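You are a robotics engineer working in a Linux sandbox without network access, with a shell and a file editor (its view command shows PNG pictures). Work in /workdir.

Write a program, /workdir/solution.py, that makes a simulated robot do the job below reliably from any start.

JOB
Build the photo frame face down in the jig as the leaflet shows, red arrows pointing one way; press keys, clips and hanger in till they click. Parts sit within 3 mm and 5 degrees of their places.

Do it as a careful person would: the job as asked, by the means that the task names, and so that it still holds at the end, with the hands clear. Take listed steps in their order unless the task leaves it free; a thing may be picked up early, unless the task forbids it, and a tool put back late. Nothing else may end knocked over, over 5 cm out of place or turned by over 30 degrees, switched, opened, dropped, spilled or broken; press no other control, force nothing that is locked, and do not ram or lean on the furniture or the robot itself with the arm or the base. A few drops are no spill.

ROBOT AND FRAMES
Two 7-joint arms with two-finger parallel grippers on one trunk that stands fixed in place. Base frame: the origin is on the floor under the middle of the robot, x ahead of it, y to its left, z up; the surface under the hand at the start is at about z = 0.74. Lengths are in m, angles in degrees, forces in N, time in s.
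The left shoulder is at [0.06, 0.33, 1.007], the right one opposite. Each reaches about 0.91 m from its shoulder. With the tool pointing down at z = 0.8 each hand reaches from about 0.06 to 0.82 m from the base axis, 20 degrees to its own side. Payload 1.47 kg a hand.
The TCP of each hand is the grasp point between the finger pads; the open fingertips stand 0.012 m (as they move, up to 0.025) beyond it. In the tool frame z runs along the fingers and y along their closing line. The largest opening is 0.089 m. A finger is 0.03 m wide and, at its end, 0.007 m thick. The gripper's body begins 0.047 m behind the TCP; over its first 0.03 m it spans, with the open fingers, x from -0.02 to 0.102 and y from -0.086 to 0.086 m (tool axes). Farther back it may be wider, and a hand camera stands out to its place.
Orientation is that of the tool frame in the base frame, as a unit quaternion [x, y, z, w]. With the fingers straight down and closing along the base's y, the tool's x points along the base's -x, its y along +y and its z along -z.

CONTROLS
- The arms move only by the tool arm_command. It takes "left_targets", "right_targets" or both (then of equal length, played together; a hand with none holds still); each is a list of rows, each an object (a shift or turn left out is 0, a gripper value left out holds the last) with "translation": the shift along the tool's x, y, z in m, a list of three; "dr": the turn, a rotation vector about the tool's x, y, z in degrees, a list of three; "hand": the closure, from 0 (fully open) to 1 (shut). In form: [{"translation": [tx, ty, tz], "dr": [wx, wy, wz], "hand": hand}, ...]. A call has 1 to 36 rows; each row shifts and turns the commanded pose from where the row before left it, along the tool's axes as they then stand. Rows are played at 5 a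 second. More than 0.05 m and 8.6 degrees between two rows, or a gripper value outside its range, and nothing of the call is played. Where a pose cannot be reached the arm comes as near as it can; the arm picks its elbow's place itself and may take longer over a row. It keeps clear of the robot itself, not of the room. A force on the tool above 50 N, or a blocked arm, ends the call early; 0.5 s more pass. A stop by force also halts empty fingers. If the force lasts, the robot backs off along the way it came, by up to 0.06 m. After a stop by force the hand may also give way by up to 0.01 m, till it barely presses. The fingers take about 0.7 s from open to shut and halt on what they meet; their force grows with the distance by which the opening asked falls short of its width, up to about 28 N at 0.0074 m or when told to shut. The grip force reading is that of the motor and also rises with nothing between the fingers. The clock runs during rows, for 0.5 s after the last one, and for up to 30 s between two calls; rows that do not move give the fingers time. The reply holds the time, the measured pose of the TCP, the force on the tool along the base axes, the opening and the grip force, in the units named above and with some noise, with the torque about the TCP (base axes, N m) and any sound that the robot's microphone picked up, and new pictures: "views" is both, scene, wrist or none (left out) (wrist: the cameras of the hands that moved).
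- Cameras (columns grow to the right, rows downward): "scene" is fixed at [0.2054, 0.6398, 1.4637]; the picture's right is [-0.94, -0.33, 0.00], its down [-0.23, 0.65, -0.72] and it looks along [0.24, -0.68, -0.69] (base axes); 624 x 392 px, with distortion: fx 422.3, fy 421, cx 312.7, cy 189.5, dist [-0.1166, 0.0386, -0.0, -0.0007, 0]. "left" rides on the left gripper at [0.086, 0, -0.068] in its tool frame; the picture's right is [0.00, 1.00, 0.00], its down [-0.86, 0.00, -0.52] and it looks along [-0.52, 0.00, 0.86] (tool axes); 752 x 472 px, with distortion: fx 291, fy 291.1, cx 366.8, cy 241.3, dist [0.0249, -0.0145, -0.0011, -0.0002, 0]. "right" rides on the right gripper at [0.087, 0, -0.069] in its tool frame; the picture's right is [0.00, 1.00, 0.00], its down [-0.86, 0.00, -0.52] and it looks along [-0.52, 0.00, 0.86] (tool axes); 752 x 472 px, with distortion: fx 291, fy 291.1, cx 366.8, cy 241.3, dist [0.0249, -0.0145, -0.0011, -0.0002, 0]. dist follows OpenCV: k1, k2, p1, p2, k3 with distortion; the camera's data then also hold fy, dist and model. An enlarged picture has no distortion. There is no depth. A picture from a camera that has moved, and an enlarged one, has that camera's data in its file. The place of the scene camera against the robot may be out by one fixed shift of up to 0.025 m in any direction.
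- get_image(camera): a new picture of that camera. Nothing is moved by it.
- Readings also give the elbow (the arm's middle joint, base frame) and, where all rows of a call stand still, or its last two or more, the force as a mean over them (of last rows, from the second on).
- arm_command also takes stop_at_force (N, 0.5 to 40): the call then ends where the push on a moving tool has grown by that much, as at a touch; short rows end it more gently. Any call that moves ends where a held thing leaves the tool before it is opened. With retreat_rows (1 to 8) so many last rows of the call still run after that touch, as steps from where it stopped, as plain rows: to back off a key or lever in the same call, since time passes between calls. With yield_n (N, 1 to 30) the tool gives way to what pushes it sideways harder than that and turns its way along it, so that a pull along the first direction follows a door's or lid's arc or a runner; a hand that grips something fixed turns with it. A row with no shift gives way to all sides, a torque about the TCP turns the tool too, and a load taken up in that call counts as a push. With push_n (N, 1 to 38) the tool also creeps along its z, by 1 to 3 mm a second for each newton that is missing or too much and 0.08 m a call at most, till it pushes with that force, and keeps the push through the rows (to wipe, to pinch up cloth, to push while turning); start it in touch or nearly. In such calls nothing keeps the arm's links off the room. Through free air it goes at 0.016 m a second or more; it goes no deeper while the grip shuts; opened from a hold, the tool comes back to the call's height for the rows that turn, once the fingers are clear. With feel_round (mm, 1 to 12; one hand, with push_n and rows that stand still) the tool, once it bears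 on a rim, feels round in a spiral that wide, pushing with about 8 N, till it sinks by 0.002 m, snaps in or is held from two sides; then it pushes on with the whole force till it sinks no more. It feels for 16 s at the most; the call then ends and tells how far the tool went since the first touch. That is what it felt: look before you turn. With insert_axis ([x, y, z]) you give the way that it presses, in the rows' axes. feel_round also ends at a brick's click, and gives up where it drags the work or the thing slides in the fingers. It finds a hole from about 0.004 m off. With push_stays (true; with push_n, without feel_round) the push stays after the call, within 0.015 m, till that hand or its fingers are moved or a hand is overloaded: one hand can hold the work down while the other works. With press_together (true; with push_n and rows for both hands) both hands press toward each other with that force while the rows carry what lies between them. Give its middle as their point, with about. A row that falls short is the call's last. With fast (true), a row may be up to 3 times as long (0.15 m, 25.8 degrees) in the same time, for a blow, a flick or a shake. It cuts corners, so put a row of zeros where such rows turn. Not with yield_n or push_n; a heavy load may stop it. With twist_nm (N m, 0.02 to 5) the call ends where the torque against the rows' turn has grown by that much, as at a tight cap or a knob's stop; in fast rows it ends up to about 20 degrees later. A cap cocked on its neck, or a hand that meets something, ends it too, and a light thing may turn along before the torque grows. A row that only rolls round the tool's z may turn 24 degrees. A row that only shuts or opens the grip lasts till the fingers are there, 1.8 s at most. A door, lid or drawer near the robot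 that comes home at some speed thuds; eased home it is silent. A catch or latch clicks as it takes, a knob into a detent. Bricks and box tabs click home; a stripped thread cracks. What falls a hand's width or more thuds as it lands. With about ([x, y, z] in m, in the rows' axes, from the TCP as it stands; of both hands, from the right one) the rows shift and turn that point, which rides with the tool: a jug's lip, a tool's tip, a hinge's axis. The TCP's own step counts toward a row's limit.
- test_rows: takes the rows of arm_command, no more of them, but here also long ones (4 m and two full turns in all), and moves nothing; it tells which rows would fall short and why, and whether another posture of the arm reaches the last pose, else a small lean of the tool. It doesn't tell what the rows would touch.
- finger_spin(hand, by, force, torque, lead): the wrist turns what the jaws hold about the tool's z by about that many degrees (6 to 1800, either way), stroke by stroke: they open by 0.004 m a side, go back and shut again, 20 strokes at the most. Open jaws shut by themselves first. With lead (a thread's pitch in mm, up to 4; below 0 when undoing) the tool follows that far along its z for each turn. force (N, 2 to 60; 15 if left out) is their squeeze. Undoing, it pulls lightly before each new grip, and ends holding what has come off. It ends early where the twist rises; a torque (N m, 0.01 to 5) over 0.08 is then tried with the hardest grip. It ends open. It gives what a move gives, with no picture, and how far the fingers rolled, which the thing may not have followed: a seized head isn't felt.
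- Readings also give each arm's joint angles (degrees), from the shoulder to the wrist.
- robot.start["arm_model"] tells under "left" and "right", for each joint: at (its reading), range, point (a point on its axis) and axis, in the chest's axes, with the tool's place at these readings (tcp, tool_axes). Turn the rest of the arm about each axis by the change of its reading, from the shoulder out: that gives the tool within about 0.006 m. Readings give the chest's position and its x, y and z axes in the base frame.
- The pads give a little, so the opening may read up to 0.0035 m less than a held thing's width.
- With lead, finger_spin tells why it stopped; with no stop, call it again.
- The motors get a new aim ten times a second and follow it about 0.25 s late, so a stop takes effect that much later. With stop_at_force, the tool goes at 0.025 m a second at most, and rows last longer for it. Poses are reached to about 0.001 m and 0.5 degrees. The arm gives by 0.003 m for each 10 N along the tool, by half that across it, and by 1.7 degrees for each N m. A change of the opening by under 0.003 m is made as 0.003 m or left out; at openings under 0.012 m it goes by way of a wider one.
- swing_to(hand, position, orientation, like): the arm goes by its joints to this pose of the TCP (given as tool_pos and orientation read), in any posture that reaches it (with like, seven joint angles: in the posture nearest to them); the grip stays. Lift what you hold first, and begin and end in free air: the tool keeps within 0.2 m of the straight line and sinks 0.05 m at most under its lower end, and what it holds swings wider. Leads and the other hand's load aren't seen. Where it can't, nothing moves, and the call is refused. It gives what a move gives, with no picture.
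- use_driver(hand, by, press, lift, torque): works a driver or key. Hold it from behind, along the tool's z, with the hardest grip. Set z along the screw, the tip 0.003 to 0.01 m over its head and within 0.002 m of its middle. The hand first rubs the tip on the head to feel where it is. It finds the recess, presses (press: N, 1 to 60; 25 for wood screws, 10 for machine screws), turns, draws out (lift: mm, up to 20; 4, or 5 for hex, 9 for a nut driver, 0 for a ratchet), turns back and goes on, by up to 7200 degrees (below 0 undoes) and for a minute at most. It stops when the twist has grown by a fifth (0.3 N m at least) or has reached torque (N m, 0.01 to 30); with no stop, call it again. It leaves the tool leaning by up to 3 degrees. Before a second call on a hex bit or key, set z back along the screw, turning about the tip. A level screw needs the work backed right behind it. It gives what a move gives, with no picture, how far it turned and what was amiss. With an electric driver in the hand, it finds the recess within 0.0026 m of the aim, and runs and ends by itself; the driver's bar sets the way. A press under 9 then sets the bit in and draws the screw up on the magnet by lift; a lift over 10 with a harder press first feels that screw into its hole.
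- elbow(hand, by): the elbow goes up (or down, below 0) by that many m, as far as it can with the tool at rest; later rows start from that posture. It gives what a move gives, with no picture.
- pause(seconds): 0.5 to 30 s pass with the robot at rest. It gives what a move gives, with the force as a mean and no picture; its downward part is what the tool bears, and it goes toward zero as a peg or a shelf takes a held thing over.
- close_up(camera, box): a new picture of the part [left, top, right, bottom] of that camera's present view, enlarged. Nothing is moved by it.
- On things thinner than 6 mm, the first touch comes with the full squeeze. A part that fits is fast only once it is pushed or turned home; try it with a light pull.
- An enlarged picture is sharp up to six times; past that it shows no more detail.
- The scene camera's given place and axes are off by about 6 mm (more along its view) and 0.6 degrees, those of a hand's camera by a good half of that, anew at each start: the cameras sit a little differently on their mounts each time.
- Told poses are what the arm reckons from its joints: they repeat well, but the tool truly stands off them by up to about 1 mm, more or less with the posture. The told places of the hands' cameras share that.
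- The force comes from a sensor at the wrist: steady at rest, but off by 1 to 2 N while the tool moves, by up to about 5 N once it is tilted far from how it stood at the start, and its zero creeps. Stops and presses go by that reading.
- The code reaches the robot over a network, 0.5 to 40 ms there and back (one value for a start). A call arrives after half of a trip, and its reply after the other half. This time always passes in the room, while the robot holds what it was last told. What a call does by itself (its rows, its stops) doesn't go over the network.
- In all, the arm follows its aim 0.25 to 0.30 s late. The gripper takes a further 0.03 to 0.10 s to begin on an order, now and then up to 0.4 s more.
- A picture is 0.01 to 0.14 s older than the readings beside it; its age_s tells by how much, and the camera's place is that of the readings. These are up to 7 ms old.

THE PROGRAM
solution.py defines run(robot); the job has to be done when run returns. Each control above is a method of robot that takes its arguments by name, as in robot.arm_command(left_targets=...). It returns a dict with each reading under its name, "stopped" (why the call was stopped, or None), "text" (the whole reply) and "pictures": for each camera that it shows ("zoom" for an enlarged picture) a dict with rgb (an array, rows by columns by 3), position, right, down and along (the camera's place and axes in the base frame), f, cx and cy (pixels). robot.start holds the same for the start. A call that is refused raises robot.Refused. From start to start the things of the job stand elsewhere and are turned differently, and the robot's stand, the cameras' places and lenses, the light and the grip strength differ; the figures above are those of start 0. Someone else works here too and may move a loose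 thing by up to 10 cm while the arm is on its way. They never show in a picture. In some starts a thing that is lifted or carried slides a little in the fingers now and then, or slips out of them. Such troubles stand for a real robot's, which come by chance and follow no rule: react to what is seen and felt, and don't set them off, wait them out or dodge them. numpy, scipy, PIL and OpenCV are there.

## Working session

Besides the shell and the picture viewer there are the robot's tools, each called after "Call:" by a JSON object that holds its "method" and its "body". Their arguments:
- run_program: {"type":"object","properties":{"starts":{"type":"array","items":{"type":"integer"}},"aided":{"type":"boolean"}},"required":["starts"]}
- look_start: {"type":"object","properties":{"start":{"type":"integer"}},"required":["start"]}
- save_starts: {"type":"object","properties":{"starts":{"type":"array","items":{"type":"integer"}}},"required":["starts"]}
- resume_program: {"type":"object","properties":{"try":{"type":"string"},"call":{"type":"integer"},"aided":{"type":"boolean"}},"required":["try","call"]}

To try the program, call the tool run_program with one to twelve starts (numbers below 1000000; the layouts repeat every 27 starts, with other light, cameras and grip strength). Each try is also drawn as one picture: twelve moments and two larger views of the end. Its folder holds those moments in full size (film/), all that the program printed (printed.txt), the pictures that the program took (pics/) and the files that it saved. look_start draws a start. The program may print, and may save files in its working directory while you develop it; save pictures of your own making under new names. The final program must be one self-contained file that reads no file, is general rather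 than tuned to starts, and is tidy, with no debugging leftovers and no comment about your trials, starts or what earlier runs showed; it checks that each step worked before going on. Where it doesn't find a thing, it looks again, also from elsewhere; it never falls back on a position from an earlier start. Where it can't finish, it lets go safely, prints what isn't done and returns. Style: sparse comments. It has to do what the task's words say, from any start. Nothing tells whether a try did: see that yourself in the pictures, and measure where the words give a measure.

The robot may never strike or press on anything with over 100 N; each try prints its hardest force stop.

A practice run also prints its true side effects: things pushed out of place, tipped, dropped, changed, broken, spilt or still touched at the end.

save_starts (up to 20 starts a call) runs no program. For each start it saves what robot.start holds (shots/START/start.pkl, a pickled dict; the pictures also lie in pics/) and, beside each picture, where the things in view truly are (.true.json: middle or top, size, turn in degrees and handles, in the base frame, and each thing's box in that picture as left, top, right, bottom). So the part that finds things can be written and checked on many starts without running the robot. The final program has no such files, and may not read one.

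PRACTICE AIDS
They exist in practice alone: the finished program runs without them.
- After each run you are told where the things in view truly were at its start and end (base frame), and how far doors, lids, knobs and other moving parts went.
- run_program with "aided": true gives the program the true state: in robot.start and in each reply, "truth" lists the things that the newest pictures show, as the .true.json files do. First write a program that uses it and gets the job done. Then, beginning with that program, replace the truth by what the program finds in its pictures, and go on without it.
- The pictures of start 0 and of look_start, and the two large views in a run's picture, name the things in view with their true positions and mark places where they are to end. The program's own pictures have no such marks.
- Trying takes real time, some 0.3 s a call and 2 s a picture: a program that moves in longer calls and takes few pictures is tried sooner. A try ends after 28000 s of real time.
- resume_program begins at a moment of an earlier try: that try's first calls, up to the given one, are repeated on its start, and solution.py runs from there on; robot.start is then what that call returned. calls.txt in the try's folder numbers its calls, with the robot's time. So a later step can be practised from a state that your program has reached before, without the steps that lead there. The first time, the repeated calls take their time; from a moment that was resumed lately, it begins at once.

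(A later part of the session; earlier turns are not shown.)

```bash
cd /workdir && cat src/c_arm.py
```

```text
# ---------------------------------------------------------------- gripper and obstacles

OPEN = 0.0889
HALF_FINGER = 0.015
CAMERA_AXES = axes((-0.856, 0, -0.517), (-0.517, 0, 0.856))
CAMERA_PLACE = {"left": (0.0867, 0, -0.0695), "right": (0.0867, 0, -0.0687)}


def fingertip(gap):
    """How far the fingertips stand beyond the TCP; the fingers swing on 55 mm links."""
    return np.sqrt(0.055 ** 2 - (gap / 2 - 0.009) ** 2) - 0.0302


def closure(gap):
    return float(np.clip(1 - gap / OPEN, 0, 1))


def finger_blocks(gap):
    g, t = gap / 2 / MM, fingertip(gap) / MM
    one = [block((-16, 16), (g, g + 7), (t - 41, t)),
           block((-8, 8), (g, g + 14), (t - 48, t - 11)),
           block((-14, 14), (g + 3, g + 19), (t - 75, t - 38)),
           block((-8, 8), (g + 5, g + 27), (t - 68, t - 48)),
           block((-8, 8), (g + 5, g + 36), (t - 72, t - 55)),
           block((-7, 7), (15, min(86, g + 51)), (-85, max(t - 63 - g / 2, -56)))]
    return [P * [1, side, 1] for P in one for side in (1, -1)]


def hand_blocks(gap):
    return finger_blocks(gap) + [block((-30, 30), (-51, 51), (-85, -46)),
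                                 block((-37, 37), (-50, 50), (-150, -80)),
                                 block((-61, -35), (-18, 18), (-120, -80)),
                                 block((70, 110), (-18, 18), (-104, -60)),
                                 block((35, 85), (-7, 7), (-130, -88))]


def skin(P, step):
    """Points on the faces of an upright block."""
    low, high = P.min(0), P.max(0)
    grid = np.stack(np.meshgrid(*[np.linspace(a, b, int(np.ceil((b - a) / step)) + 1)
                                  for a, b in zip(low, high)]), -1).reshape(-1, 3)
    return grid[(np.isclose(grid, low) | np.isclose(grid, high)).any(1)]


@functools.lru_cache(maxsize=300)
def _hand_skin(gap, step):
    return np.vstack([skin(P, step) for P in hand_blocks(gap)])


def hand_skin(gap, step=0.025):
    return _hand_skin(round(float(gap), 3), step)


@functools.lru_cache(maxsize=300)
def close_skin(gap):
    """Dense points on the fingers' ends, and sparser ones on the rest of the hand."""
    ends, rest = np.vstack([skin(P, 0.0024) for P in finger_blocks(gap)[:4]]), hand_skin(gap, 0.009)
    limit = fingertip(gap) - 0.026
    return ends[ends[:, 2] > limit], rest[rest[:, 2] < limit]


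def hand_room(boxes, T, gap):
    """How far the hand at T stays off the boxes; all but the fingers' ends count 3.5 mm nearer."""
    ends, rest = close_skin(round(float(gap), 4))
    near = boxes.distance(apply(T, ends), 0.008).min()
    return near if near < 0 else min(near, boxes.distance(apply(T, rest), 0.0115).min() - 0.0035)


class Boxes:
    """Named obstacles."""

    def __init__(self):
        self.named = {}
        self._all = None

    def put(self, name, T, pieces):
        self.named[name] = [(T @ pose(None, (P.min(0) + P.max(0)) / 2), np.ptp(P, axis=0) / 2) for P in pieces]
        self._all = None
        return self

    def drop(self, name):
        self.named.pop(name, None)
        self._all = None

    def without(self, *names):
        rest = Boxes()
        rest.named = {k: v for k, v in self.named.items() if k not in names}
        return rest

    def only(self, *names):
        return self.without(*set(self.named).difference(names))

    def corners(self):
        signs = np.array(list(itertools.product((-1, 1), repeat=3)))
        return [apply(T, signs * half) for boxes in self.named.values() for T, half in boxes]

    def near(self, P, horizon):
        if self._all is None:
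            boxes = [b for group in self.named.values() for b in group]
            T, half = np.reshape([b[0] for b in boxes], (-1, 4, 4)), np.reshape([b[1] for b in boxes], (-1, 3))
            self._all = T[:, :3, :3], T[:, :3, 3], half, np.einsum("nij,nj->ni", np.abs(T[:, :3, :3]), half)
        R, centre, half, extent = self._all
        near = ((centre - extent < P.max(0) + horizon) & (centre + extent > P.min(0) - horizon)).all(1)
        return R[near], centre[near, None], half[near, None]

    def distance(self, P, horizon=0.1):
        """Signed distance of each point to the nearest box, at most horizon."""
        R, centre, half = self.near(P, horizon)
        d = np.abs((P[None] - centre) @ R) - half
        return (norm(np.maximum(d, 0)) + np.minimum(d.max(2), 0)).min(0, initial=horizon)

    def hide(self, eye, P):
        """Which of the points lie behind a box, seen from eye?"""
        R, centre, half = self.near(np.vstack([P, eye]), 0)
        start, ray = (eye - centre) @ R, (P - eye)[None] @ R + 1e-9
        half = np.sign(ray) * np.maximum(half - 0.0004, 0.0002)
        enter, leave = ((-half - start) / ray).max(2), ((half - start) / ray).min(2)
        return ((enter < leave) & (enter > 0) & (enter < 1 - 0.0012 / norm(P - eye))).any(0)


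class FingerEdges:
    """Edges of the hand's own fingers, by which its camera's true mount is found."""
    shade = "dark"
    ONE = np.array([[[10, 0, -0.85], [-10, 0, -0.95]], [[-14.5, 0, -5], [-14.45, 0, -18]],
                    [[16.1, 6.95, -9], [16.1, 6.95, -4]], [[16.1, 6, -2.1], [16.1, 3, -2.1]]]) * MM

    def outline(self, view, T, spacing=5):
        one = self.ONE + [0, view.gap / 2, fingertip(view.gap) + 0.00016]
        both = np.vstack([one, one[:, ::-1] * [1, -1, 1]])
        X, n = along_segments(view, T, both[:, 0], both[:, 1], spacing / 2)
        outer = X[:, 0] > 0.0155
        inside = np.column_stack([0.016 * outer, X[:, 1] + np.sign(X[:, 1]) * np.where(outer, -0.0035, 0.0035),
                                  np.full(len(X), fingertip(view.gap) - 0.012)])
        away = view.project(apply(T, X)) - view.project(apply(T, inside))
        return X, n * np.sign(np.sum(away * n, 1))[:, None]


# ---------------------------------------------------------------- one arm

def subdivide(path, step, degrees):
    out = []
    for A, B in zip(path, path[1:]):
        n = int(max(1, np.ceil(max(norm(A[:3, 3] - B[:3, 3]) / step, angle(A, B) / degrees) - 1e-6)))
        out += [between(A, B, (i + 1) / n) for i in range(n)]
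    return out


def sweep(A, B, extra_roll=0):
    """Poses from A to B that lean by the shortest way and roll about the tool's z."""
    pivot = np.cross(A[:3, 2], B[:3, 2])
    lean = unit(pivot) * np.arctan2(norm(pivot), A[:3, 2] @ B[:3, 2])
    rest = (expm(lean) @ A[:3, :3]).T @ B[:3, :3]
    roll = heading(rest[:, 0])
    roll -= extra_roll * np.sign(roll)
    n = int(np.ceil(max(abs(roll), np.degrees(norm(lean)), 1) / 30))
    return [pose(expm(s * lean) @ A[:3, :3] @ turn(EZ, s * roll), A[:3, 3] + s * (B[:3, 3] - A[:3, 3]))
            for s in np.linspace(0, 1, n + 1)]


class Arm:
    RADII = np.array([0.06] * 9 + [0.052, 0.048, 0.044, 0.044])
    BERTHS = np.array([0.115] * 3 + [0.1, 0.085] + [0.07] * 4 + [0.075, 0.07, 0.055, 0.05])

    def __init__(self, robot, name, room, air):
        self.robot, self.name, self.room, self.air = robot, name, room, air
        self.side = 1 if name == "left" else -1
        self.other = None
        start = robot.start
        model = start["arm_model"][name]
        chest = pose(axes(*np.array(start["chest axes"])[1:]), start["chest position"])
        self.joint_axes = unit(model["axis"]) @ chest[:3, :3].T
        self.joint_points = apply(chest, model["point"])
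        self.model_q = np.array(model["at"], float)
        self.model_T = chest @ pose(axes(*np.array(model["tool_axes"])[1:]), model["tcp"])
        self.low, self.high = np.array(model["range"], float).T
        self.shoulder = self.joint_points[0]
        self.mount = pose(CAMERA_AXES, CAMERA_PLACE[name])
        self.true_mount = self.mount
        self.lens = start["pictures"][name]
        self.held = self.in_hand = None
        self.clicks, self.tried = 0, []
        self.read(start)
        self.aim = self.T

    def read(self, reply):
        def value(key):
            return np.array(reply[f"{self.name}_{key}"], float)
        self.T = pose(Rotation.from_quat(value("orientation")).as_matrix(), value("tool_pos"))
        self.q, self.force, self.torque = value("joint angles"), value("wrist_force"), value("wrist_torque")
        self.gap = float(value("finger_gap"))
        self.clicks += any(line.startswith("heard") and ("snap" in line or "click" in line)
                           for line in reply.get("text", "").splitlines())

    def outline(self, gap):
        """Points on the hand and on what it holds, in the tool's frame."""
        if self.held is None:
            return hand_skin(gap)
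        return np.vstack([hand_skin(gap), apply(self.in_hand, np.vstack([self.held.solid.points, self.held.skin[::60]]))])

    def reluctance(self, T):
        """Grows with the way to the grasp pose T, and with each earlier try at it."""
        tries = sum(norm(T[:3, 3] - old[:3, 3]) < 0.008 and angle(T, old) < 15 for old in self.tried)
        return 0.5 * norm(T[:3, 3] - self.shoulder) + 0.5 * tries

    # ---- kinematics

    def chain(self, q):
        """Tool pose, Jacobian and joint points at the joint angles q."""
        R, p = np.eye(3), np.zeros(3)
        A, P = np.empty((7, 3)), np.empty((7, 3))
        for i, a in enumerate(np.radians(q - self.model_q)):
            A[i], P[i] = R @ self.joint_axes[i], R @ self.joint_points[i] + p
            R = R @ expm(self.joint_axes[i] * a)
            p = P[i] - R @ self.joint_points[i]
        T = pose(R, p) @ self.model_T
        return T, np.vstack([np.cross(A, T[:3, 3] - P).T, A.T]), P

    def converge(self, q, goal, rounds, tidy=False):
        """Least-motion steps to the goal, as the arm takes them; tidy also brings the elbow up."""
        for i in range(rounds + 1):
            T, J, _ = self.chain(q)
            e = np.r_[goal[:3, 3] - T[:3, 3], cv2.Rodrigues(goal[:3, :3] @ T[:3, :3].T)[0][:, 0]]
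            pulling = tidy and i < rounds - 6
            if norm(e[:3]) < 4e-4 and norm(e[3:]) < 3e-3 and not pulling:
                return q
            gain = J.T @ np.linalg.inv(J @ J.T + 1e-4 * np.eye(6))
            dq = np.degrees(gain @ e)
            if pulling:
                wish = np.clip(q, self.low + 25, self.high - 25) - q
                wish[2] -= 0.5 * q[2]
                dq += 0.5 * (wish - gain @ (J @ wish))
            q = q + dq * min(1, 25 / (np.abs(dq).max() + 1e-9))
            if tidy:
                q[6] = wrap(q[6])
        return None

    def margin(self, q):
        return min((q - self.low).min(), (self.high - q).min())

    def strain(self, q):
        """How awkward a posture is: near the joints' ends, stretched out, or with a low elbow."""
        _, J, P = self.chain(q)
        out = unit(P[4] - P[0])
        bend, top = [unit(v - out * (v @ out)) for v in (P[3] - P[0], EZ)]
        return (ramp(-self.margin(q), -30, 0) ** 2 + ramp(norm(P[4] - P[0]), 0.6, 0.65) ** 2
                + ramp(-np.linalg.svd(J, compute_uv=False)[-1], -0.06, 0) ** 2 + 1.5 * (1 - bend @ top))

    def sound(self, q):
        return q is not None and self.margin(q) > 2 and q[3] > 36

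    def balls(self, q):
        """Centres of the balls (RADII) that cover the arm's links; the arms give each other wider BERTHS."""
        T, _, P = self.chain(q)
        return np.vstack([np.linspace(P[0], P[3], 4)[:3], np.linspace(P[3], P[4], 7)[:6], P[4], P[6],
                          apply(T, [[0, 0, -0.245], [0, 0, -0.2]])])

    def postures(self, T):
        """Sound joint angles for the pose T, the least awkward first."""
        wrist = backed(T, 0.247)[:3, 3] - self.shoulder
        if norm(wrist) > 0.725:
            return []
        found = []
        for roll, pitch in ((0, 60), (70, 70), (-70, 70)):
            seed = np.array([-self.side * heading(wrist), 10, 0, 100, roll, pitch, 0])
            twist = heading((self.chain(seed)[0][:3, :3].T @ T[:3, :3])[:, 0])
            seed[6] = -self.side * twist
            q = self.converge(seed, T, 24, tidy=True)
            if self.sound(q) and all(np.abs(q - known).max() > 20 for known in found) and self.clear_of_base(q, T):
                found.append(q)
            if found and T[2, 2] < -0.9:
                break
        return sorted(found, key=self.strain)

    def clear_of_base(self, q, T):
        balls = self.balls(q)
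        column = self.shoulder - np.outer([0.07, 0.14, 0.21], EZ)
        fixed = np.vstack([column, column * [1, -1, 1], balls[:3]])
        upper_arm = self.other.shoulder + np.outer([0, 0.09, 0.18, 0.27], EZ)
        points = apply(T, hand_skin(0.04))
        return (cdist(points, fixed).min() > 0.085 and cdist(balls[9:], fixed).min() > 0.125
                and cdist(points, upper_arm).min() > 0.15 and cdist(balls, upper_arm).min() > 0.22)

    def links_clear(self, q):
        return (self.air.distance(self.balls(q)[3:]) - self.RADII[3:]).min() > 0.005

    def clear(self, q, T, gap, spacing):
        """Do hand, load and links keep their distance from the bench and the other arm?"""
        points, balls, other = apply(T, self.outline(gap)), self.balls(q), self.other
        if self.air.distance(points, 0.03).min() < spacing or not self.clear_of_base(q, T) or not self.links_clear(q):
            return False
        theirs = other.balls(other.q)
        their_hand = Boxes().put("hand", other.T, hand_blocks(other.gap))
        return ((cdist(balls, theirs) - self.BERTHS - self.BERTHS[:, None]).min() > 0.012
                and (cdist(points, theirs) - self.BERTHS).min() > 0.012
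                and (their_hand.distance(balls, 0.2) - self.BERTHS).min() > 0.012
                and their_hand.distance(points, 0.03).min() > spacing)

    def rehearse(self, q, path, gap=None, spacing=0.008):
        """Joint angles after the path, or None; with a gap, also looks for collisions."""
        for A, B in zip(path, path[1:]):
            for T in subdivide([A, B], 0.025, 10):
                q = self.converge(q, T, 5)
                if not self.sound(q) or (gap is not None and not self.clear(q, T, gap, spacing)):
                    return None
            if not self.clear_of_base(q, B):
                return None
        return q

    def posture_for(self, path):
        """A posture at the path's first pose from which the arm can follow all of it."""
        return next((q for q in self.postures(path[0]) if self.rehearse(q, path) is not None), None)

    def aloft(self, T, way, gap, least=0.0):
        """The pose T, moved along way until hand and load are in free air."""
        points = apply(T, self.outline(gap))
        for d in np.arange(least, 0.25, 0.005):
            if self.air.distance(points + way * d, 0.02).min() > 0.01:
                return shifted(T, way * d)
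        raise NoWay(f"no free air over {T[:3, 3].round(3)}")

    # ---- motion

    def play(self, poses, gaps=None, bearing=False, **options):
        """One row for each pose; tells why the arm stopped. A tool that is bearing on something lags its aim."""
        rows = []
        for i, T in enumerate(poses):
            step = inv(poses[i - 1] if i else self.aim) @ T
            rows.append({"translation": step[:3, 3].tolist(), "dr": np.degrees(logm(step)).tolist()})
            if gaps is not None:
                rows[-1]["hand"] = closure(gaps[i])
        try:
            reply = self.robot.arm_command(**{self.name + "_targets": rows}, **options)
        except self.robot.Refused as refusal:
            raise NoWay(f"{self.name} arm refused: {refusal}") from refusal
        self.read(reply)
        self.other.read(reply)
        self.aim, stopped = poses[-1], reply["stopped"]
        if stopped or not bearing:
            if stopped or "push_n" in options or norm(self.T[:3, 3] - self.aim[:3, 3]) > 0.004:
                self.aim = pose(self.aim[:3, :3], self.T[:3, 3])
            if angle(self.T, self.aim) > 1.2:
                self.aim = pose(self.T[:3, :3], self.aim[:3, 3])
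        if stopped and "left the tool" in stopped:
            self.rest()
            self.check_hold()
            done = self.nearest(poses)
            return self.play(poses[done:], gaps and gaps[done:], bearing, **options)
        return stopped

    def nearest(self, poses):
        return int(np.argmin([norm(T[:3, 3] - self.T[:3, 3]) + angle(T, self.T) * MM for T in poses]))

    def check_hold(self):
        if self.held is not None and self.gap < 0.0009:
            raise Failed(f"the {self.held.name} slipped out")

    def follow(self, path, gap=None, step=0.03, degrees=7.5, still=0):
        poses = subdivide([self.aim] + list(path), step, degrees)
        poses = [between(self.aim, poses[0], 0.4)] + poses[:-1] + [between(([self.aim] + poses)[-2], poses[-1], 0.7)]
        poses += [path[-1]] * (1 + still)
        for i in range(0, len(poses), 36):
            part = poses[i:i + 36]
            stopped = self.play(part, None if gap is None else [gap] * len(part))
            if stopped:
                raise Failed(f"{self.name} arm stopped: {stopped}")
            if norm(self.T[:3, 3] - part[-1][:3, 3]) > 0.012:
                self.play(subdivide([self.aim] + poses[self.nearest(poses)::-1][:12], step, degrees)[:36])
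                raise NoWay(f"{self.name} arm fell short of {part[-1][:3, 3].round(3)}")

    def settle(self, T, tolerance=0.0004, tries=4):
        """Take out what the joints' friction leaves between the tool and the pose T."""
        for i in range(tries):
            miss = T[:3, 3] - self.T[:3, 3]
            if norm(miss) < tolerance and angle(T, self.T) < 0.35:
                return
            R = self.aim[:3, :3] if angle(T, self.T) < 0.35 else T[:3, :3] @ self.T[:3, :3].T @ self.aim[:3, :3]
            self.play([pose(R, self.aim[:3, 3] + miss * (1 if norm(miss) > 0.0015 else 0.6))])

    def set_gap(self, gap, rows=3):
        self.play([self.aim] * rows, [gap] * rows)

    def rest(self, seconds=0.5):
        self.read(self.robot.pause(seconds=seconds))

    def touch(self, way, force, step=0.001):
        """Go along the vector way until the push has grown by force; tells whether it has."""
        poses = subdivide([self.aim, shifted(self.aim, way)], max(step, norm(way) / 36), 8)
        return bool(self.play(poses, bearing=True, stop_at_force=force))

    def ease(self):
        """Take the load off the tool by aiming it where it is."""
        if norm(self.T[:3, 3] - self.aim[:3, 3]) > 0.0008:
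            self.play(subdivide([self.aim, pose(self.aim[:3, :3], self.T[:3, 3])], 0.005, 8), bearing=True)

    def wiggle(self, radius, twist=0.0):
        """From a touch, circle under a light push, so that what rests on an edge slides off it."""
        start = self.aim
        poses = [turned(shifted(start, [x, y, -0.003]), turn(EZ, twist * np.sin(1.18 * i)), start[:3, 3])
                 for i, (x, y) in enumerate(arc(radius, span=(0, 720), count=17))]
        self.play(poses + [raised(start, -0.003)], bearing=True)
        self.ease()

    def push(self, force, rows, way=-EZ, **options):
        self.play([self.aim] * rows, bearing=force > 1, push_n=force, insert_axis=(unit(way) @ self.aim[:3, :3]).tolist(), **options)

    def push_home(self, clicks):
        """From a touch, push down harder and harder till more clicks than those are heard; then ease off."""
        # Under load the arm gives away from its shoulder; the slanted aim makes up for that.
        way = 0.34 * unit((self.shoulder - self.T[:3, 3]) * [1, 1, 0]) - EZ
        for force in (13, 22, 30, 38):
            if self.clicks == clicks:
                self.push(force, 6, way)
        self.push(1, 10, way)
        return self.clicks > clicks

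    def withdraw(self, way):
        """Leave a contact; only in free air does the reading tell where the arm is aimed."""
        self.play(subdivide([self.aim, shifted(self.aim, way)], 0.008, 8))
        self.aim = pose(self.aim[:3, :3], self.T[:3, 3])

    def routes(self, A, B):
        top = max(A[2, 3], B[2, 3])
        for extra_roll in (0, 360):
            yield sweep(A, B, extra_roll)
        for lift, inward in ((0.0, 0), (0.05, 0), (0.06, 0.08), (0.14, 0), (0.14, 0.12)):
            ends = [shifted(T, [-inward * (T[0, 3] > 0.42), 0, top + lift - T[2, 3]]) for T in (A, B)]
            for extra_roll in (0, 360):
                yield [A] + sweep(*ends, extra_roll) + [B]

    def travel(self, T, then=(), gap=None, step=0.04):
        """Go through free air to T, arriving in a posture from which the poses in then can follow."""
        onward = [T] + list(then)
        best = self.posture_for(onward)
        if best is None:
            raise NoWay(f"{self.name} arm cannot reach {T[:3, 3].round(3)}")
        wide = max(self.gap, gap or 0)
        at_ends = min(self.air.distance(apply(E, self.outline(wide)), 0.03).min() for E in (self.aim, T))
        spacing = min(0.015, at_ends - 0.002)
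        fallback = None
        for route in self.routes(self.aim, T):
            q = self.rehearse(self.q, route)
            if q is None or self.rehearse(q, onward) is None or self.rehearse(self.q, route, wide, spacing) is None:
                continue
            if self.strain(q) < self.strain(best) + (0.3 if self.held is None else 0.8):
                return self.follow(route[1:], gap, step)
            fallback = fallback or route
        if self.swing(T, best, wide, spacing):
            return self.follow([T], gap, step)
        if fallback is None:
            raise NoWay(f"{self.name} arm finds no way to {T[:3, 3].round(3)}")
        self.follow(fallback[1:], gap, step)

    def swing(self, T, goal, gap, spacing):
        """Change posture high above the bench and end above T."""
        for level, inward in ((0.88, 0), (0.95, 0), (0.95, 0.1), (1.05, 0.05), (1.12, 0.15)):
            A, B = [shifted(E, [-inward * (E[0, 3] > 0.42), 0, max(0, level - E[2, 3])]) for E in (self.aim, T)]
            qa, qb = self.rehearse(self.q, [self.aim, A], gap, spacing), self.rehearse(goal, [T, B], gap, spacing)
            if qa is None or qb is None:
                continue
            if all(self.clear(q, self.chain(q)[0], gap, 0.025) for q in np.linspace(qa, qb, 24)):
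                self.follow([A])
                try:
                    reply = self.robot.swing_to(hand=self.name, position=B[:3, 3].tolist(), like=qb.tolist(),
                                                orientation=Rotation.from_matrix(B[:3, :3]).as_quat().tolist())
                except self.robot.Refused:
                    continue
                self.read(reply)
                self.aim = B if norm(self.T[:3, 3] - B[:3, 3]) < 0.003 else self.T
                if reply["stopped"]:
                    raise Failed(f"{self.name} arm stopped: {reply['stopped']}")
                return True
        return False

    # ---- its camera

    def view_of(self, pic):
        tool = camera_pose(pic) @ inv(self.mount)
        return View(pic, tool @ self.true_mount, tool, self.gap)

    def blockers(self):
        """What may stand in this camera's way: the things on the bench, and the other arm."""
        other = self.other
        links = [P + np.array([[-0.85], [0.85]]) * radius for P, radius in zip(other.balls(other.q), self.RADII)]
        return self.room.without().put("hand", other.T, hand_blocks(other.gap)).put("links", np.eye(4), links)

    def hide_robot(self, view, grow=3):
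        own = finger_blocks(self.gap) + [block((-30, 36), (-51, 51), (-50, -46))]
        view.blockers = self.blockers().put("own", view.tool, own)
        if self.held is not None:
            view.blockers.put("held", view.tool @ self.in_hand, self.held.boxes)
        view.hide([apply(view.tool, P) for P in own], grow)
        return view.hide([apply(self.other.T, P) for P in hand_blocks(self.other.gap)], grow + view.f / 200)

    def look(self):
        return self.hide_robot(self.view_of(self.robot.get_image(camera=self.name)["pictures"][self.name]))

    def zoom(self, P, span, bare=False):
        """An enlarged picture, at least span metres high, round the point P."""
        d = apply(inv(self.T @ self.true_mount), P)
        size = np.array(self.lens["rgb"].shape[1::-1])
        times = np.clip(size[1] * d[2] ** 2 / (self.lens["f"] * span * norm(d)), 1.05, 6)
        half = size / times / 2
        middle = np.clip(d[:2] / d[2] * self.lens["f"] + [self.lens["cx"], self.lens["cy"]], half, size - half)
        box = [int(round(v)) for v in (*(middle - half), *(middle + half))]
        view = self.view_of(self.robot.close_up(camera=self.name, box=box)["pictures"]["zoom"])
        return view if bare else self.hide_robot(view)

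    def eye_pose(self, P, sight, distance, camera_side, slant=20):
        """Tool pose whose camera sees P along sight, the fingers slant degrees off that line."""
        sight = unit(sight)
        R = axes(np.cross(sight, turn(EZ, camera_side)[:, 0]), sight) @ turn(EY, slant)
        return pose(R, P - sight * distance - R @ self.true_mount[:3, 3])

    def vantage(self, P, sight, distance):
        """Bring the camera to where it sees P along sight; tells whether the arm got there."""
        poses = [self.eye_pose(P, sight, distance, side, slant) for slant in (12, 33) for side in range(5, 360, 30)]
        poses.sort(key=lambda T: angle(T, self.T) / 150 + 2 * T[2, 2])
        options = []
        for T in poses:
            q = self.posture_for([T]) if T[2, 2] < -0.6 and (distance < 0.2 or sight @ T[:3, 2] > 0.95) else None
            if q is not None and self.clear(q, T, OPEN, 0.015):
                options.append((self.strain(q) + angle(T, self.T) / 200 + T[2, 2], T))
                if len(options) == 4 or self.strain(q) < 0.1:
                    break
        for _, T in sorted(options, key=lambda option: option[0]):
            try:
                self.travel(T, gap=OPEN)
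            except NoWay:
                continue
            self.rest()
            return True
        return False

    def calibrate(self):
        """Find how the camera truly sits on the hand, from the open fingers in its picture."""
        views = []
        for side in (1, -1):
            tip = apply(self.T, [0.002, side * (self.gap / 2 + 0.002), fingertip(self.gap) - 0.004])
            view = self.zoom(tip, 0.038, bare=True)
            view.C = self.mount
            views.append(view)
        edges, best = FingerEdges(), (None, 0)
        for shift in sorted(itertools.product((0, -3, 3, -6, 6), repeat=3), key=norm):
            T, _ = fit(edges, views, pose(None, np.array(shift) * MM), (5, 5, 5, 0.2, 0.2, 0.2), (30, 20, 12), slack=1e-3)
            found = fit(edges, views, T, (2, 2, 2, 0.4, 0.4, 0.4), (8, 4, 2, 2), slack=1e-3, within=1)
            best = max(best, found, key=lambda f: f[1])
            if best[1] > 0.85:
                break
        if best[1] > 0.6:
            self.true_mount = inv(best[0]) @ self.mount
        return best[1] > 0.6
```

```bash
cd /workdir && cat src/d_parts.py src/e_grasp.py src/f_find.py
```

```text
# ---------------------------------------------------------------- the kit (sizes in mm)

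def at(x=0, y=0, z=0, yaw=0):
    return pose(turn(EZ, yaw), np.array([x, y, z]) * MM)


def arc(radius, centre=(0, 0), span=(0, 330), count=12):
    a = np.radians(np.linspace(*span, count))
    return np.column_stack([np.cos(a), np.sin(a)]) * radius + centre


def level(outline, z):
    return ring(np.column_stack([outline, np.full(len(outline), z)]) * MM)


def oblong(x, y):
    return np.array([[x[0], y[0]], [x[1], y[0]], [x[1], y[1]], [x[0], y[1]]], float)


def rounded(x, y, z, radius):
    spans = np.array([x, y, z], float)
    return np.vstack([block(*(spans + np.outer(1 - keep, [radius, -radius]))) for keep in np.eye(3)])


def pin(radius, length, x=0):
    return np.vstack([prism(arc(radius, (x, 0)), 1 - length, 0), prism(arc(radius / 2, (x, 0)), -length, -1)])


def quarters(P):
    return [P * [i, j, 1] for i in (1, -1) for j in (1, -1)]


def surface(P, step):
    points = []
    for a, b, c in P[ConvexHull(P).simplices]:
        n = int(np.ceil(max(norm(b - a), norm(c - a), norm(c - b)) / step))
        u, v = np.array([(i, j) for i in range(n + 1) for j in range(n + 1 - i)]).T[:, :, None] / n
        points.append(a + u * (b - a) + v * (c - a))
    points = np.vstack(points)
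    return np.vstack([P, points[np.unique(np.round(points / step), axis=0, return_index=True)[1]]])


class Grip:
    """A way to close on the points P along an axis; patch is what the pads can bear on."""

    def __init__(self, axis, P, worth=0.0):
        self.axis, self.width, self.worth = axis, np.ptp(P @ axis), worth
        self.patch = P - np.outer(P @ axis - (P @ axis).min() - self.width / 2, axis)
        self.centre = self.patch.mean(0)


def faces(axis, x, y, z, worth=0.0):
    """The grip on those two faces of a block that lie across the axis."""
    grip = Grip(axis, block(x, y, z), worth)
    grip.patch = skin(grip.patch.round(7), max(0.001, np.ptp(grip.patch) / 60))
    return grip


class Kind:
    """A kind of part; twins are the turns that leave it looking the same."""

    def __init__(self, name, pieces, grips=(), twins=(), shade=None, edges=None, boxes=None):
        self.name, self.grips, self.shade = name, grips, shade
        self.solid = Solid(pieces, shade)
        self.model = self.solid if edges is None else Wire(np.vstack(edges), shade)
        self.rim = None if edges is None else edges[0][:, 0, :2] / MM
        self.boxes = boxes or pieces
        self.twins = [np.eye(4)] + [pose(turn(axis, 180)) for axis in twins]
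        self.middle = (self.solid.points.min(0) + self.solid.points.max(0)) / 2
        self.size = np.ptp(self.solid.points, axis=0)
        self.skin = np.vstack([surface(P, 0.003 if edges else 0.001) for P in self.solid.pieces])


def rail_kind(name, half):
    def strip(y, z):
        return prism([(s * (half - 18 + v), v) for v in y for s in (1, -1)], *z)
    along, across = np.array([[1, 1], [-1, 1]]) / np.sqrt(2)
    notch = np.array([-3.33 * along, -5.3 * along + 8.2 * across, 5.3 * along + 8.2 * across, 3.33 * along])
    end = np.vstack([(half - 30, -12), notch + (half - 15, 3), (half, 18)])
    pieces = [strip((-6, 18), (0, 20)), strip((-12, -6), (4, 20)), strip((-18, -12), (7, 12))]
    return Kind(name, pieces, [faces(EY, (31 - half, half - 31), (-12, 18), (12.5, 20))],
                edges=[level(np.vstack([end, end[::-1] * [-1, 1]]), 20), level(arc(1.9, (0, -3)), 20)],
                boxes=pieces[1:] + [strip((y, y + 8), (0, 20)) for y in (-6, 2, 10)])


def sheet_kind(name, thickness, arrow=None, holes=(), shade=None):
    edges = [oblong((-76, 76), (-51, 51))] + [arc(1.85, hole) for hole in holes]
    if arrow is not None:
        edges.append([(arrow + 8, 0), (arrow - 8, 8), (arrow - 8, -8)])
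    kind = Kind(name, [block((-76, 76), (-51, 51), (0, thickness))], twins=[EZ] if arrow is None else [],
                shade=shade, edges=[level(e, thickness) for e in edges])
    kind.arrow = arrow
    return kind


def landmarks(segments):
    """Holes count threefold, as no other edge can be taken for theirs."""
    holes = segments[norm(segments[:, 0] - segments[:, 1]) < 0.0012]
    return Wire(np.vstack([segments, holes, holes]))


LONG_RAIL, SHORT_RAIL = rail_kind("long rail", 107), rail_kind("short rail", 82)
GLASS, PHOTO = sheet_kind("glass", 2, shade="clear"), sheet_kind("photo", 2, 55)
BACK = sheet_kind("back", 3.5, 23, [(50.5, 18), (50.5, -18)])
KEY = Kind("key", [prism([(0, 2.85), (0, -2.85), (x, 4.83), (x, -4.83)], -5.85, 5.85) for x in (7.9, -7.9)],
           [faces(EX, (-7.9, 7.9), (-4.83, 4.83), (-5.85, 5.85), 0.1),
            faces(EY, (-7.9, 7.9), (-4.83, 4.83), (-5.85, 5.85))], [EX, EY, EZ], "dark")
KEY.grips[1].patch = KEY.grips[1].patch[np.abs(KEY.grips[1].patch[:, 0]) > 0.0075]
CLIP = Kind("clip", [prism(np.vstack([arc(np.array([5.35, 4.6]), (0, -1.4), (180, 360), 9),
                                      arc(np.array([4.15, 3.6]), (0, 16.6), (0, 180), 9)]), 0, 2),
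                     rounded((-2.47, 2.47), (-4.9, 8.95), (1.5, 9.9), 0.5), pin(1.7, 7)],
            [faces(EX, (-2.47, 2.47), (-4.5, 8.5), (2.5, 9.5), 0.1), faces(EY, (-2, 2), (-4.9, 8.95), (2.5, 9.5)),
             faces(EY, (-0.3, 0.3), (-1.7, 1.7), (-6, -0.5), 0.1), faces(EX, (-1.7, 1.7), (-0.3, 0.3), (-6, -0.5)),
             faces(EY, (-1.5, 1.5), (-6, 20.2), (0, 2)), faces(EX, (-5.3, 5.3), (-2, 2), (0, 2), -0.3)], shade="dark")
HANGER = Kind("hanger", [block((-23, 23), (-4.5, 4.5), (0, 0.8)), rounded((-12, 12), (-4, 4), (0.3, 6.9), 0.6),
                         pin(1.6, 3, 18), pin(1.6, 3, -18)],
              [faces(EY, (-11.5, 11.5), (-4, 4), (1.2, 6.4), 0.2), faces(EX, (-12, 12), (-3.5, 3.5), (1.2, 6.4)),
               faces(EX, (-23, 23), (-4.5, 4.5), (0, 0.8)), faces(EY, (-23, 23), (-4.5, 4.5), (0, 0.8))], [EZ], "brass")
RAILS, SHEETS, SMALL = (LONG_RAIL, SHORT_RAIL), (GLASS, PHOTO, BACK), (KEY, CLIP, HANGER)

# Places in the jig's frame (on the mat under its middle, x along its arrow), in the leaflet's order.
RAIL_PLACES = [(LONG_RAIL, at(0, -64, 10, 180)), (LONG_RAIL, at(0, 64, 10, 0)),
               (SHORT_RAIL, at(89, 0, 10, -90)), (SHORT_RAIL, at(-89, 0, 10, 90))]
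KEY_PLACES = [(KEY, at(92 * i, 67 * j, 24, -45 * i * j)) for i in (1, -1) for j in (-1, 1)]
SHEET_PLACES = [(GLASS, at(z=22)), (PHOTO, at(z=24)), (BACK, at(z=26))]
CLIP_PLACES = [(CLIP, T @ at(0, -3, 20, 180)) for _, T in RAIL_PLACES]
HANGER_PLACES = [(HANGER, at(50.5, 0, 29.5, 90))]
FRAME_EDGES = landmarks(np.vstack([apply(T, kind.model.segments) for kind, T in RAIL_PLACES]))
BACK_MARKS = landmarks(apply(SHEET_PLACES[2][1], BACK.model.segments[4:]))

JIG_BLOCKS = quarters(block((107.35, 117.4), (50.3, 92.4), (10, 22))) + quarters(block((75.3, 107.4), (82.35, 92.4), (10, 22)))
JIG_EDGES = Wire(np.vstack(quarters(np.array([
    [[110.4, 50.3, 22], [110.4, 82, 22]], [[117.4, 50.3, 22], [117.4, 92.4, 22]], [[107.35, 50.3, 19], [107.35, 82, 19]],
    [[110.4, 50.3, 22], [117.4, 50.3, 22]], [[75.3, 85.4, 22], [107, 85.4, 22]], [[75.3, 92.4, 22], [117.4, 92.4, 22]],
    [[75.3, 82.35, 19], [107, 82.35, 19]], [[75.3, 85.4, 22], [75.3, 92.4, 22]]]) * MM)))
MAT = (-180, 150), (-430, 430)
JIG_PLATE = (-132, 132), (-97, 97)
HOLDERS = [((-164, -116), (-319, -135.5)), ((-152, -128), (-410, -350))]
RESTS = {GLASS: at(85, -215, 25, 90), PHOTO: at(-45, -215, 25, 90), BACK: at(25, -370, 25, 0)}
GROUND = [block((-700, 900), (-1500, 1500), (-200, -8.5)), block(*MAT, (-50, 0))]
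BARS = [apply(T, block((25 * s, 34.5 * s), (-21.5, 21.5), (-27, 0))) for T in RESTS.values() for s in (1, -1)]
FIXTURES = ([block(*JIG_PLATE, (-20, 10))] + JIG_BLOCKS + [block(*holder, (-20, 10)) for holder in HOLDERS]
            + quarters(block((132, 143), (70, 108), (-20, 10))) + quarters(block((105, 143), (97, 108), (-20, 10))) + BARS)
STORES = {kind: np.array([x, y, 5]) * MM for kind, (x, y) in {
    LONG_RAIL: (0, 270), SHORT_RAIL: (0, 270), KEY: (-100, 250), GLASS: (85, -215), PHOTO: (-45, -215),
    BACK: (25, -370), CLIP: (-110, -230), HANGER: (-110, -350)}.items()}
# ---------------------------------------------------------------- ways to hold a part

SPARE = 0.0055


class Grasp:
    """The tool's pose G in the part's frame, with the width between the pads."""

    def __init__(self, G, width, worth, arm=None):
        self.G, self.width, self.worth, self.arm = G, width, worth, arm
        self.opening = width + SPARE


def pad_places(kind, grip, R):
    """Places of the TCP, with the tool's axes R, at which the pads bear on the grip; and their worth."""
    patch, body = (grip.patch - grip.centre) @ R, (kind.skin - grip.centre) @ R
    proud = body[np.abs(body[:, 1]) > grip.width / 2 + 0.00035]
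    reach = np.abs(patch[:, 0]).max() + HALF_FINGER
    step, in_sight, standoff = (0.001, -0.006, 0.001) if kind in SMALL else (0.005, 0, 0.0022)
    places, worths = [np.zeros((0, 3))], [np.zeros(0)]
    for x in np.arange(-(reach // step), reach // step + 1) * step:
        inside = HALF_FINGER - np.abs(patch[:, 0] - x)
        if inside.max() < 0.002:
            continue
        under = patch[inside > 0, 2]
        stop = proud[np.abs(proud[:, 0] - x) < HALF_FINGER + 0.0018, 2].min(initial=1) - standoff
        tips = np.arange(min(stop, under.max() + 0.004), under.min() + 0.002, -0.0006)
        depth = np.minimum(inside, tips[:, None] - patch[:, 2])
        held = ramp(depth, 0, 0.002) + 1e-9
        weight = held / held.sum(1, keepdims=True)
        spread = np.sqrt(np.abs(weight @ norm(patch) ** 2 - norm(weight @ patch) ** 2))
        worths.append(grip.worth + 1.5 * ramp(depth.max(1), 0.001, 0.005) + 0.4 * held.mean(1)
                      + 0.5 * ramp(spread, 0, 0.006) - 8 * abs(x - in_sight))
        places.append(grip.centre + (x * EX + np.outer(tips - fingertip(grip.width), EZ)) @ R.T)
    order = np.argsort(-np.concatenate(worths), kind="stable")
    return np.vstack(places)[order], np.concatenate(worths)[order]


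def best_grasp(kind, grip, R, scenes, margin):
    """The best grasp with the tool's axes R that keeps clear in all scenes: (part's pose, obstacles)."""
    places, worths = pad_places(kind, grip, R)
    wide, thick = 0.015 + margin, (grip.width + SPARE) / 2 + 0.006 + margin
    soles = np.array([[x, side * y, fingertip(grip.width)] for x in np.linspace(-wide, wide, 7)
                      for y in np.linspace(grip.width / 2, thick, 3) for side in (1, -1)]) @ R.T
    refused = np.full((1, 3), np.inf)
    for i in range(0, np.sum(worths > 0.7), 100):
        points = (places[i:i + 100, None] + soles).reshape(-1, 3)
        free = np.all([boxes.distance(apply(T, points), 0.002) > 0.0009 for T, boxes in scenes], 0)
        for k in i + np.flatnonzero(free.reshape(-1, len(soles)).all(1)):
            if norm(refused - places[k]).min() > 0.002 and worths[k] > 0.7:
                grasp = Grasp(pose(R, places[k]), grip.width, worths[k])
                if all(hand_room(boxes, T @ grasp.G, gap) > 0.0005 for T, boxes in scenes for gap in (grasp.opening, grip.width)):
                    return grasp
                refused = np.vstack([refused, places[k]])
                if len(refused) > 30:
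                    return None
    return None


def grasps(arms, kind, grips, down, scenes, margin):
    """Grasps from about the direction down (part's frame) that an arm can take in all scenes, best first."""
    found, ideal = [], 0
    for lean in sorted(range(-40, 41, 10), key=abs):
        if found and max(g.worth for g in found) > ideal - 0.012 * abs(lean) - 0.25:
            break
        for grip, flip in itertools.product(grips, (1, -1)):
            if abs(grip.axis @ down) > 0.72:
                continue
            R = axes(flip * grip.axis, down - grip.axis * (grip.axis @ down)) @ turn(EY, lean)
            slope = min(-(T[:3, :3] @ R)[2, 2] for T, _ in scenes)
            grasp = best_grasp(kind, grip, R, scenes, margin) if slope > 0.64 else None
            for arm in arms if grasp else ():
                postures = [arm.posture_for([T @ grasp.G, backed(T @ grasp.G, 0.06), raised(T @ grasp.G, 0.06)]) for T, _ in scenes]
                if all(q is not None and arm.links_clear(q) for q in postures):
                    cost = 0.012 * abs(lean) + 1 - slope + 0.5 * sum(map(arm.strain, postures)) + arm.reluctance(scenes[0][0] @ grasp.G)
                    found.append(Grasp(grasp.G, grip.width, grasp.worth - cost, arm))
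                    ideal = max(ideal, grasp.worth)
    return sorted(found, key=lambda g: -g.worth)


def rough_grips(kind, T):
    """Level grips on the whole part, whatever faces they meet."""
    points = np.vstack([kind.solid.points, kind.skin[::len(kind.skin) // 150]])
    grips = [Grip(turn(EZ, yaw)[:, 0] @ T[:3, :3], points) for yaw in range(0, 180, 15)]
    for grip, before, after in zip(grips, np.roll(grips, 1), np.roll(grips, -1)):
        grip.worth = -15 * grip.width - 60 * abs(before.width - after.width)
    return [grip for grip in grips if grip.width < 0.05]
# ---------------------------------------------------------------- finding things in pictures

def warmth(rgb):
    r, _, b = np.moveaxis(rgb + 4, -1, 0)
    return ramp((r - b) / (r + b), 0.02, 0.1)


def paleness(rgb):
    return ramp(rgb.min(-1), 130, 170)


def dullness(rgb):
    """Low on the dark, colourless plastic of keys and clips."""
    return np.log(np.ptp(rgb, axis=-1) + 0.3 * rgb.max(-1) + 4)


def yellowness(rgb):
    r, g, b = np.moveaxis(rgb, -1, 0)
    return (np.minimum(r, g) - b - 0.6 * np.abs(r - 1.15 * g)) / (g + 25)


def edge_field(image, scale):
    """Strength (0 to 1) times the doubled-angle direction of the picture's edges."""
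    image = np.atleast_3d(image)
    gx, gy = [np.atleast_3d(cv2.Sobel(image, cv2.CV_32F, i, 1 - i)) / 4 for i in (1, 0)]
    field = np.dstack([np.sum(gx * gx - gy * gy, 2), np.sum(2 * gx * gy, 2)])
    return field / (norm(field) + scale ** 2)[..., None]


def colour_edges(rgb):
    return edge_field(rgb, 0.05 * norm(rgb) + 5)


def shrunk(image, times, blur=0.7):
    return cv2.GaussianBlur(cv2.resize(image, None, fx=1 / times, fy=1 / times, interpolation=cv2.INTER_AREA), (0, 0), blur)


def flat_search(view, z, outline, yaws, colour, count, cell):
    """Likeliest poses at the height z of a flat shape with the given outline (mm)."""
    corners = np.array(list(itertools.product(*[(0, n) for n in view.rgb.shape[1::-1]])))
    middle = view.on_level(np.array(view.rgb.shape[1::-1]) / 2, z)[:2]
    seen = np.clip(view.on_level(corners, z)[:, :2], middle - 0.42, middle + 0.42)
    radius = int(norm(outline).max() * MM / cell) + 4
    low = seen.min(0) - radius * cell
    size = 2 * (np.ptp(seen, axis=0) / cell + 2 * radius).astype(int)
    X, Y = np.meshgrid(*[low[i] + (np.arange(size[i]) - 0.5) * cell / 2 for i in (0, 1)])
    uv = view.project(np.dstack([X, Y, np.full_like(X, z)]))
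    rgb = sample(view.smooth, uv)
    region = 0.1 * (colour(rgb) - 0.7) if colour else np.zeros(X.shape)
    scene = shrunk((np.dstack([colour_edges(rgb), region]) * view.shows(uv)[..., None]).astype(np.float32), 2)
    best, best_yaw = -np.inf, 0
    for yaw in yaws:
        shape = np.zeros((4 * radius + 2,) * 2, np.float32)
        corners = outline @ turn(EZ, yaw)[:2, :2].T * 2 * MM / cell + 2 * radius + 0.5
        cv2.fillPoly(shape, [np.round(corners * 8).astype(np.int32)], 1, shift=3)
        shape = cv2.GaussianBlur(shape, (0, 0), 0.7)
        pattern = shrunk(np.dstack([edge_field(shape, 0.3), shape]), 2)
        score = cv2.matchTemplate(scene, pattern, cv2.TM_CCORR) / np.sum(pattern[..., :2] ** 2)
        best, best_yaw = np.maximum(best, score), np.where(score > best, yaw, best_yaw)
    found = []
    for _ in range(count):
        row, column = np.unravel_index(best.argmax(), best.shape)
        place = low + (np.array([column, row]) + radius) * cell
        found.append(pose(turn(EZ, best_yaw[row, column]), [*place, z]))
        covered = outline @ found[-1][:2, :2].T * MM / cell + [column, row]
        cv2.fillPoly(best, [np.round(covered).astype(np.int32)], -1)
    return found


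def shows_arrow(view, P, radius):
    """Is there a red mark within radius of the point P?"""
    steps = np.linspace(-1, 1, 21) * (radius + 0.012)
    offsets = np.stack(np.meshgrid(steps, steps, 0), -1).reshape(-1, 3)
    r, g, _ = (sample(view.smooth, view.project(P + offsets)) + 8).T
    return (r / g)[norm(offsets) < radius].max() > max(1.6, 1.25 * np.median(r / g))


def share_in_view(model, view, T):
    return len(visible_outline(model, view, T)[0]) / max(len(model.outline(view, T)[0]), 1)


def fit_flat(kind, views, T):
    """Pose and support of a rail or sheet whose top the first view shows about at T; it may lie tilted."""
    top = apply(T, EZ * kind.size[2])
    ray = (top - views[0].eye) / (top - views[0].eye)[2]
    reaches = [max(2, r * views[0].pixels_per_mm(top)) for r in (5, 4, 3, 2, 1.2, 0.6, 0.6)]
    best = (T, 0)
    for roll, dz in itertools.product((0, 22, -22), (0, -0.009, 0.009)) if len(views) > 1 else [(0, 0)]:
        start = shifted(turned(T, turn(T[:3, 0], roll), top), ray * dz)
        best = max(best, fit(kind.model, views, start, (5, 5, 6, 10, 8, 3), reaches, frame=T, slack=0.4), key=lambda f: f[1])
        if best[1] > 0.93:
            break
    return best


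def flat_poses(views, kinds, mat):
    """Rails or sheets that the views may show, as (score, kind, pose), the likeliest first."""
    found = []
    for kind in kinds:
        colour = {GLASS: None, PHOTO: paleness}.get(kind, warmth)
        for z in (-0.002,) if kind in RAILS else (0.025, 0):
            for T in flat_search(views[0], mat + z + kind.size[2], kind.rim, range(0, 360 if kind in RAILS else 180, 3),
                                 colour, 5 if kind in RAILS else 3, 0.003):
                T, score = fit_flat(kind, views, raised(T, -kind.size[2]))
                found.append((score * min(1, 0.12 + share_in_view(kind.model, views[0], T)), kind, T))
    return sorted(found, key=lambda f: -f[0])


def leaflet_foot(view, J):
    """Where, in the jig's frame, the leaflet's pale lower edge stands on the table."""
    x, y, yaw = [a.ravel() for a in np.meshgrid(np.arange(160, 320, 2.5), np.arange(-150, 151, 10), np.arange(-20, 21))]
    s, a = np.linspace(-210, 210, 29), np.radians(yaw)
    line = np.stack([x[:, None] - np.outer(np.sin(a), s), y[:, None] + np.outer(np.cos(a), s), np.full((len(x), len(s)), -7)], -1)
    table, paper = [np.log(sample(view.smooth[..., 0], view.project(apply(J, (line + EX * d) * MM))) + 10) for d in (-3, 3)]
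    score = np.clip(paper - table, -0.5, 0.5).mean(1)
    best = score > score.max() - 0.003
    return at(x[best].mean(), y[best].mean(), -7, yaw[best].mean()) if score.max() > 0.25 else None


def spots(view, z, shade):
    """Small patches that stand out as a dark or a brass part would: (score, pixel) of each."""
    scale = 1 / view.pixels_per_mm(view.on_level(np.array(view.rgb.shape[1::-1]) / 2, z))
    rgb = cv2.resize(view.smooth, None, fx=scale, fy=scale, interpolation=cv2.INTER_AREA)
    sign, length = (-dullness(rgb), 41) if shade == "dark" else (2 * np.maximum(yellowness(rgb), 0.1), 65)
    sign = cv2.morphologyEx(cv2.medianBlur(sign, 3), cv2.MORPH_OPEN, disc(2 if shade == "dark" else 1))
    ground = cv2.morphologyEx(sign, cv2.MORPH_OPEN, disc(11))
    for a in np.radians(np.arange(0, 180, 15)):
        line, end = np.zeros((length, length), np.uint8), np.round(np.array([np.cos(a), np.sin(a)]) * (length // 2))
        cv2.line(line, *[tuple((length // 2 + s * end).astype(int).tolist()) for s in (1, -1)], 1)
        ground = np.maximum(ground, cv2.morphologyEx(sign, cv2.MORPH_OPEN, line | line[::-1, ::-1]))
    score = cv2.GaussianBlur(np.minimum(sign - ground, 0.6), (0, 0), 3.5 if shade == "dark" else 5)
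    found = []
    for row, column in np.argwhere((score == cv2.dilate(score, disc(9))) & (score > 0.07)):
        uv = (np.array([column, row]) + 0.5) / scale - 0.5
        patch = rgb[max(row - 3, 0):row + 4, max(column - 3, 0):column + 4]
        if shade == "dark":
            likeness = np.mean(ramp(-np.ptp(patch, axis=2) / (patch.max(2) + 40), -0.24, -0.12) * ramp(-patch.max(2), -190, -140))
        else:
            likeness = ramp(np.percentile(yellowness(patch), 70), 0.2, 0.45)
        if view.shows(uv):
            found.append((float(score[row, column] * likeness), uv))
    return found


def attitudes(kind, resting):
    """Rotations to try: those in which the part rests on a level top, or all of them."""
    if resting:
        downs = {KEY: [-EZ, EX, EY], CLIP: [-EZ, EZ, (0.96, 0.08, 0.28), (-0.96, 0.08, 0.28)], HANGER: [-EZ, EZ, EY]}[kind]
    else:
        k = np.arange(90) + 0.5
        downs = np.array([turn(EZ, 137.5 * i) @ [np.sqrt(1 - z * z), 0, z] for i, z in zip(k, 1 - k / 45)])
        downs = downs[{KEY: (downs[:, 0] > -0.1) & (downs[:, 1] > -0.1), CLIP: np.abs(downs[:, 1]) < 0.9,
                       HANGER: (downs[:, 1] > -0.1) & (np.abs(downs[:, 0]) < 0.6)}[kind]]
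    return [turn(EZ, yaw) @ axes(np.cross(down, (0.6, 0.7, 0.2)), -unit(down)).T
            for down in downs for yaw in range(0, 360, 8 if kind is HANGER else 15)]


class Sighting:
    """Several close views of one place, in which a small part's pose is searched."""
    HALF, PER_MM, FINE = 24, 1.5, 5

    def __init__(self, views, P, shade):
        self.views, self.P = views, P
        self.radius = int((17 if shade == "dark" else 26) * self.PER_MM)
        steps = np.arange(-10, 10.1, 0.8) * MM
        self.offsets = np.stack(np.meshgrid(steps, steps, steps), -1).reshape(-1, 3)
        self.scenes, self.cells, self.scales = [], [], []
        n = 2 * (self.radius + self.HALF) + 1
        line = (np.arange(n * self.FINE) + 0.5) / self.FINE - n / 2
        for view in views:
            scale, centre = self.PER_MM / view.pixels_per_mm(P), view.project(P)
            uv = centre + np.dstack(np.meshgrid(line, line)) / scale
            rgb = sample(view.smooth, uv)
            if shade == "dark":
                region = ramp(-np.ptp(rgb, axis=2) / (rgb.max(2) + 30), -0.19, -0.1) * ramp(-rgb.max(2), -190, -140)
            else:
                region = np.maximum(ramp(yellowness(rgb), 0.15, 0.35), 0.7 * ramp(rgb[..., :2].min(2), 235, 250))
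            scene = np.dstack([3 * colour_edges(rgb), 0.25 * (region - 0.6)]) * view.shows(uv)[..., None]
            cell = np.clip(np.round((view.project(P + self.offsets) - centre) * scale), -self.HALF, self.HALF) + self.HALF
            self.scenes.append(shrunk(scene.astype(np.float32), self.FINE))
            self.cells.append((cell @ [1, 2 * self.HALF + 1]).astype(int))
            self.scales.append(scale)

    def match(self, kind, R):
        T, total = pose(R, self.P - R @ kind.middle), 0
        for view, scene, cells, scale in zip(self.views, self.scenes, self.cells, self.scales):
            shape, centre = np.zeros((4 * self.radius + 2,) * 2, np.float32), view.project(self.P)
            for P in kind.solid.placed(T):
                uv = (view.project(P) - centre) * 2 * scale + 2 * self.radius + 0.5
                cv2.fillConvexPoly(shape, cv2.convexHull(np.round(uv * 8).astype(np.int32)), 1, shift=3)
            shape = shrunk(shape, 2, 0.3)
            total = total + cv2.matchTemplate(scene, np.dstack([edge_field(shape, 0.5), shape]), cv2.TM_CCORR).ravel()[cells]
        return total.max(), shifted(T, self.offsets[total.argmax()])

    def best(self, kind, resting):
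        matches = sorted((self.match(kind, R) for R in attitudes(kind, resting)), key=lambda m: -m[0])
        tried, best = [], (None, 0)
        for _, T in matches:
            if any(angle(T @ twin, other) < 20 for twin in kind.twins for other in tried):
                continue
            tried.append(T)
            per_mm = self.views[0].pixels_per_mm(self.P)
            reaches = [max(2, r * per_mm) for r in (1.8, 1.3, 0.9, 0.6, 0.35, 0.2)]
            best = max(best, fit(kind.model, self.views, T, (3, 3, 3, 15, 15, 15), reaches, within=0.15 * per_mm), key=lambda f: f[1])
            if best[1] > 0.92 or len(tried) == (5 if resting else 10):
                break
        return best
```

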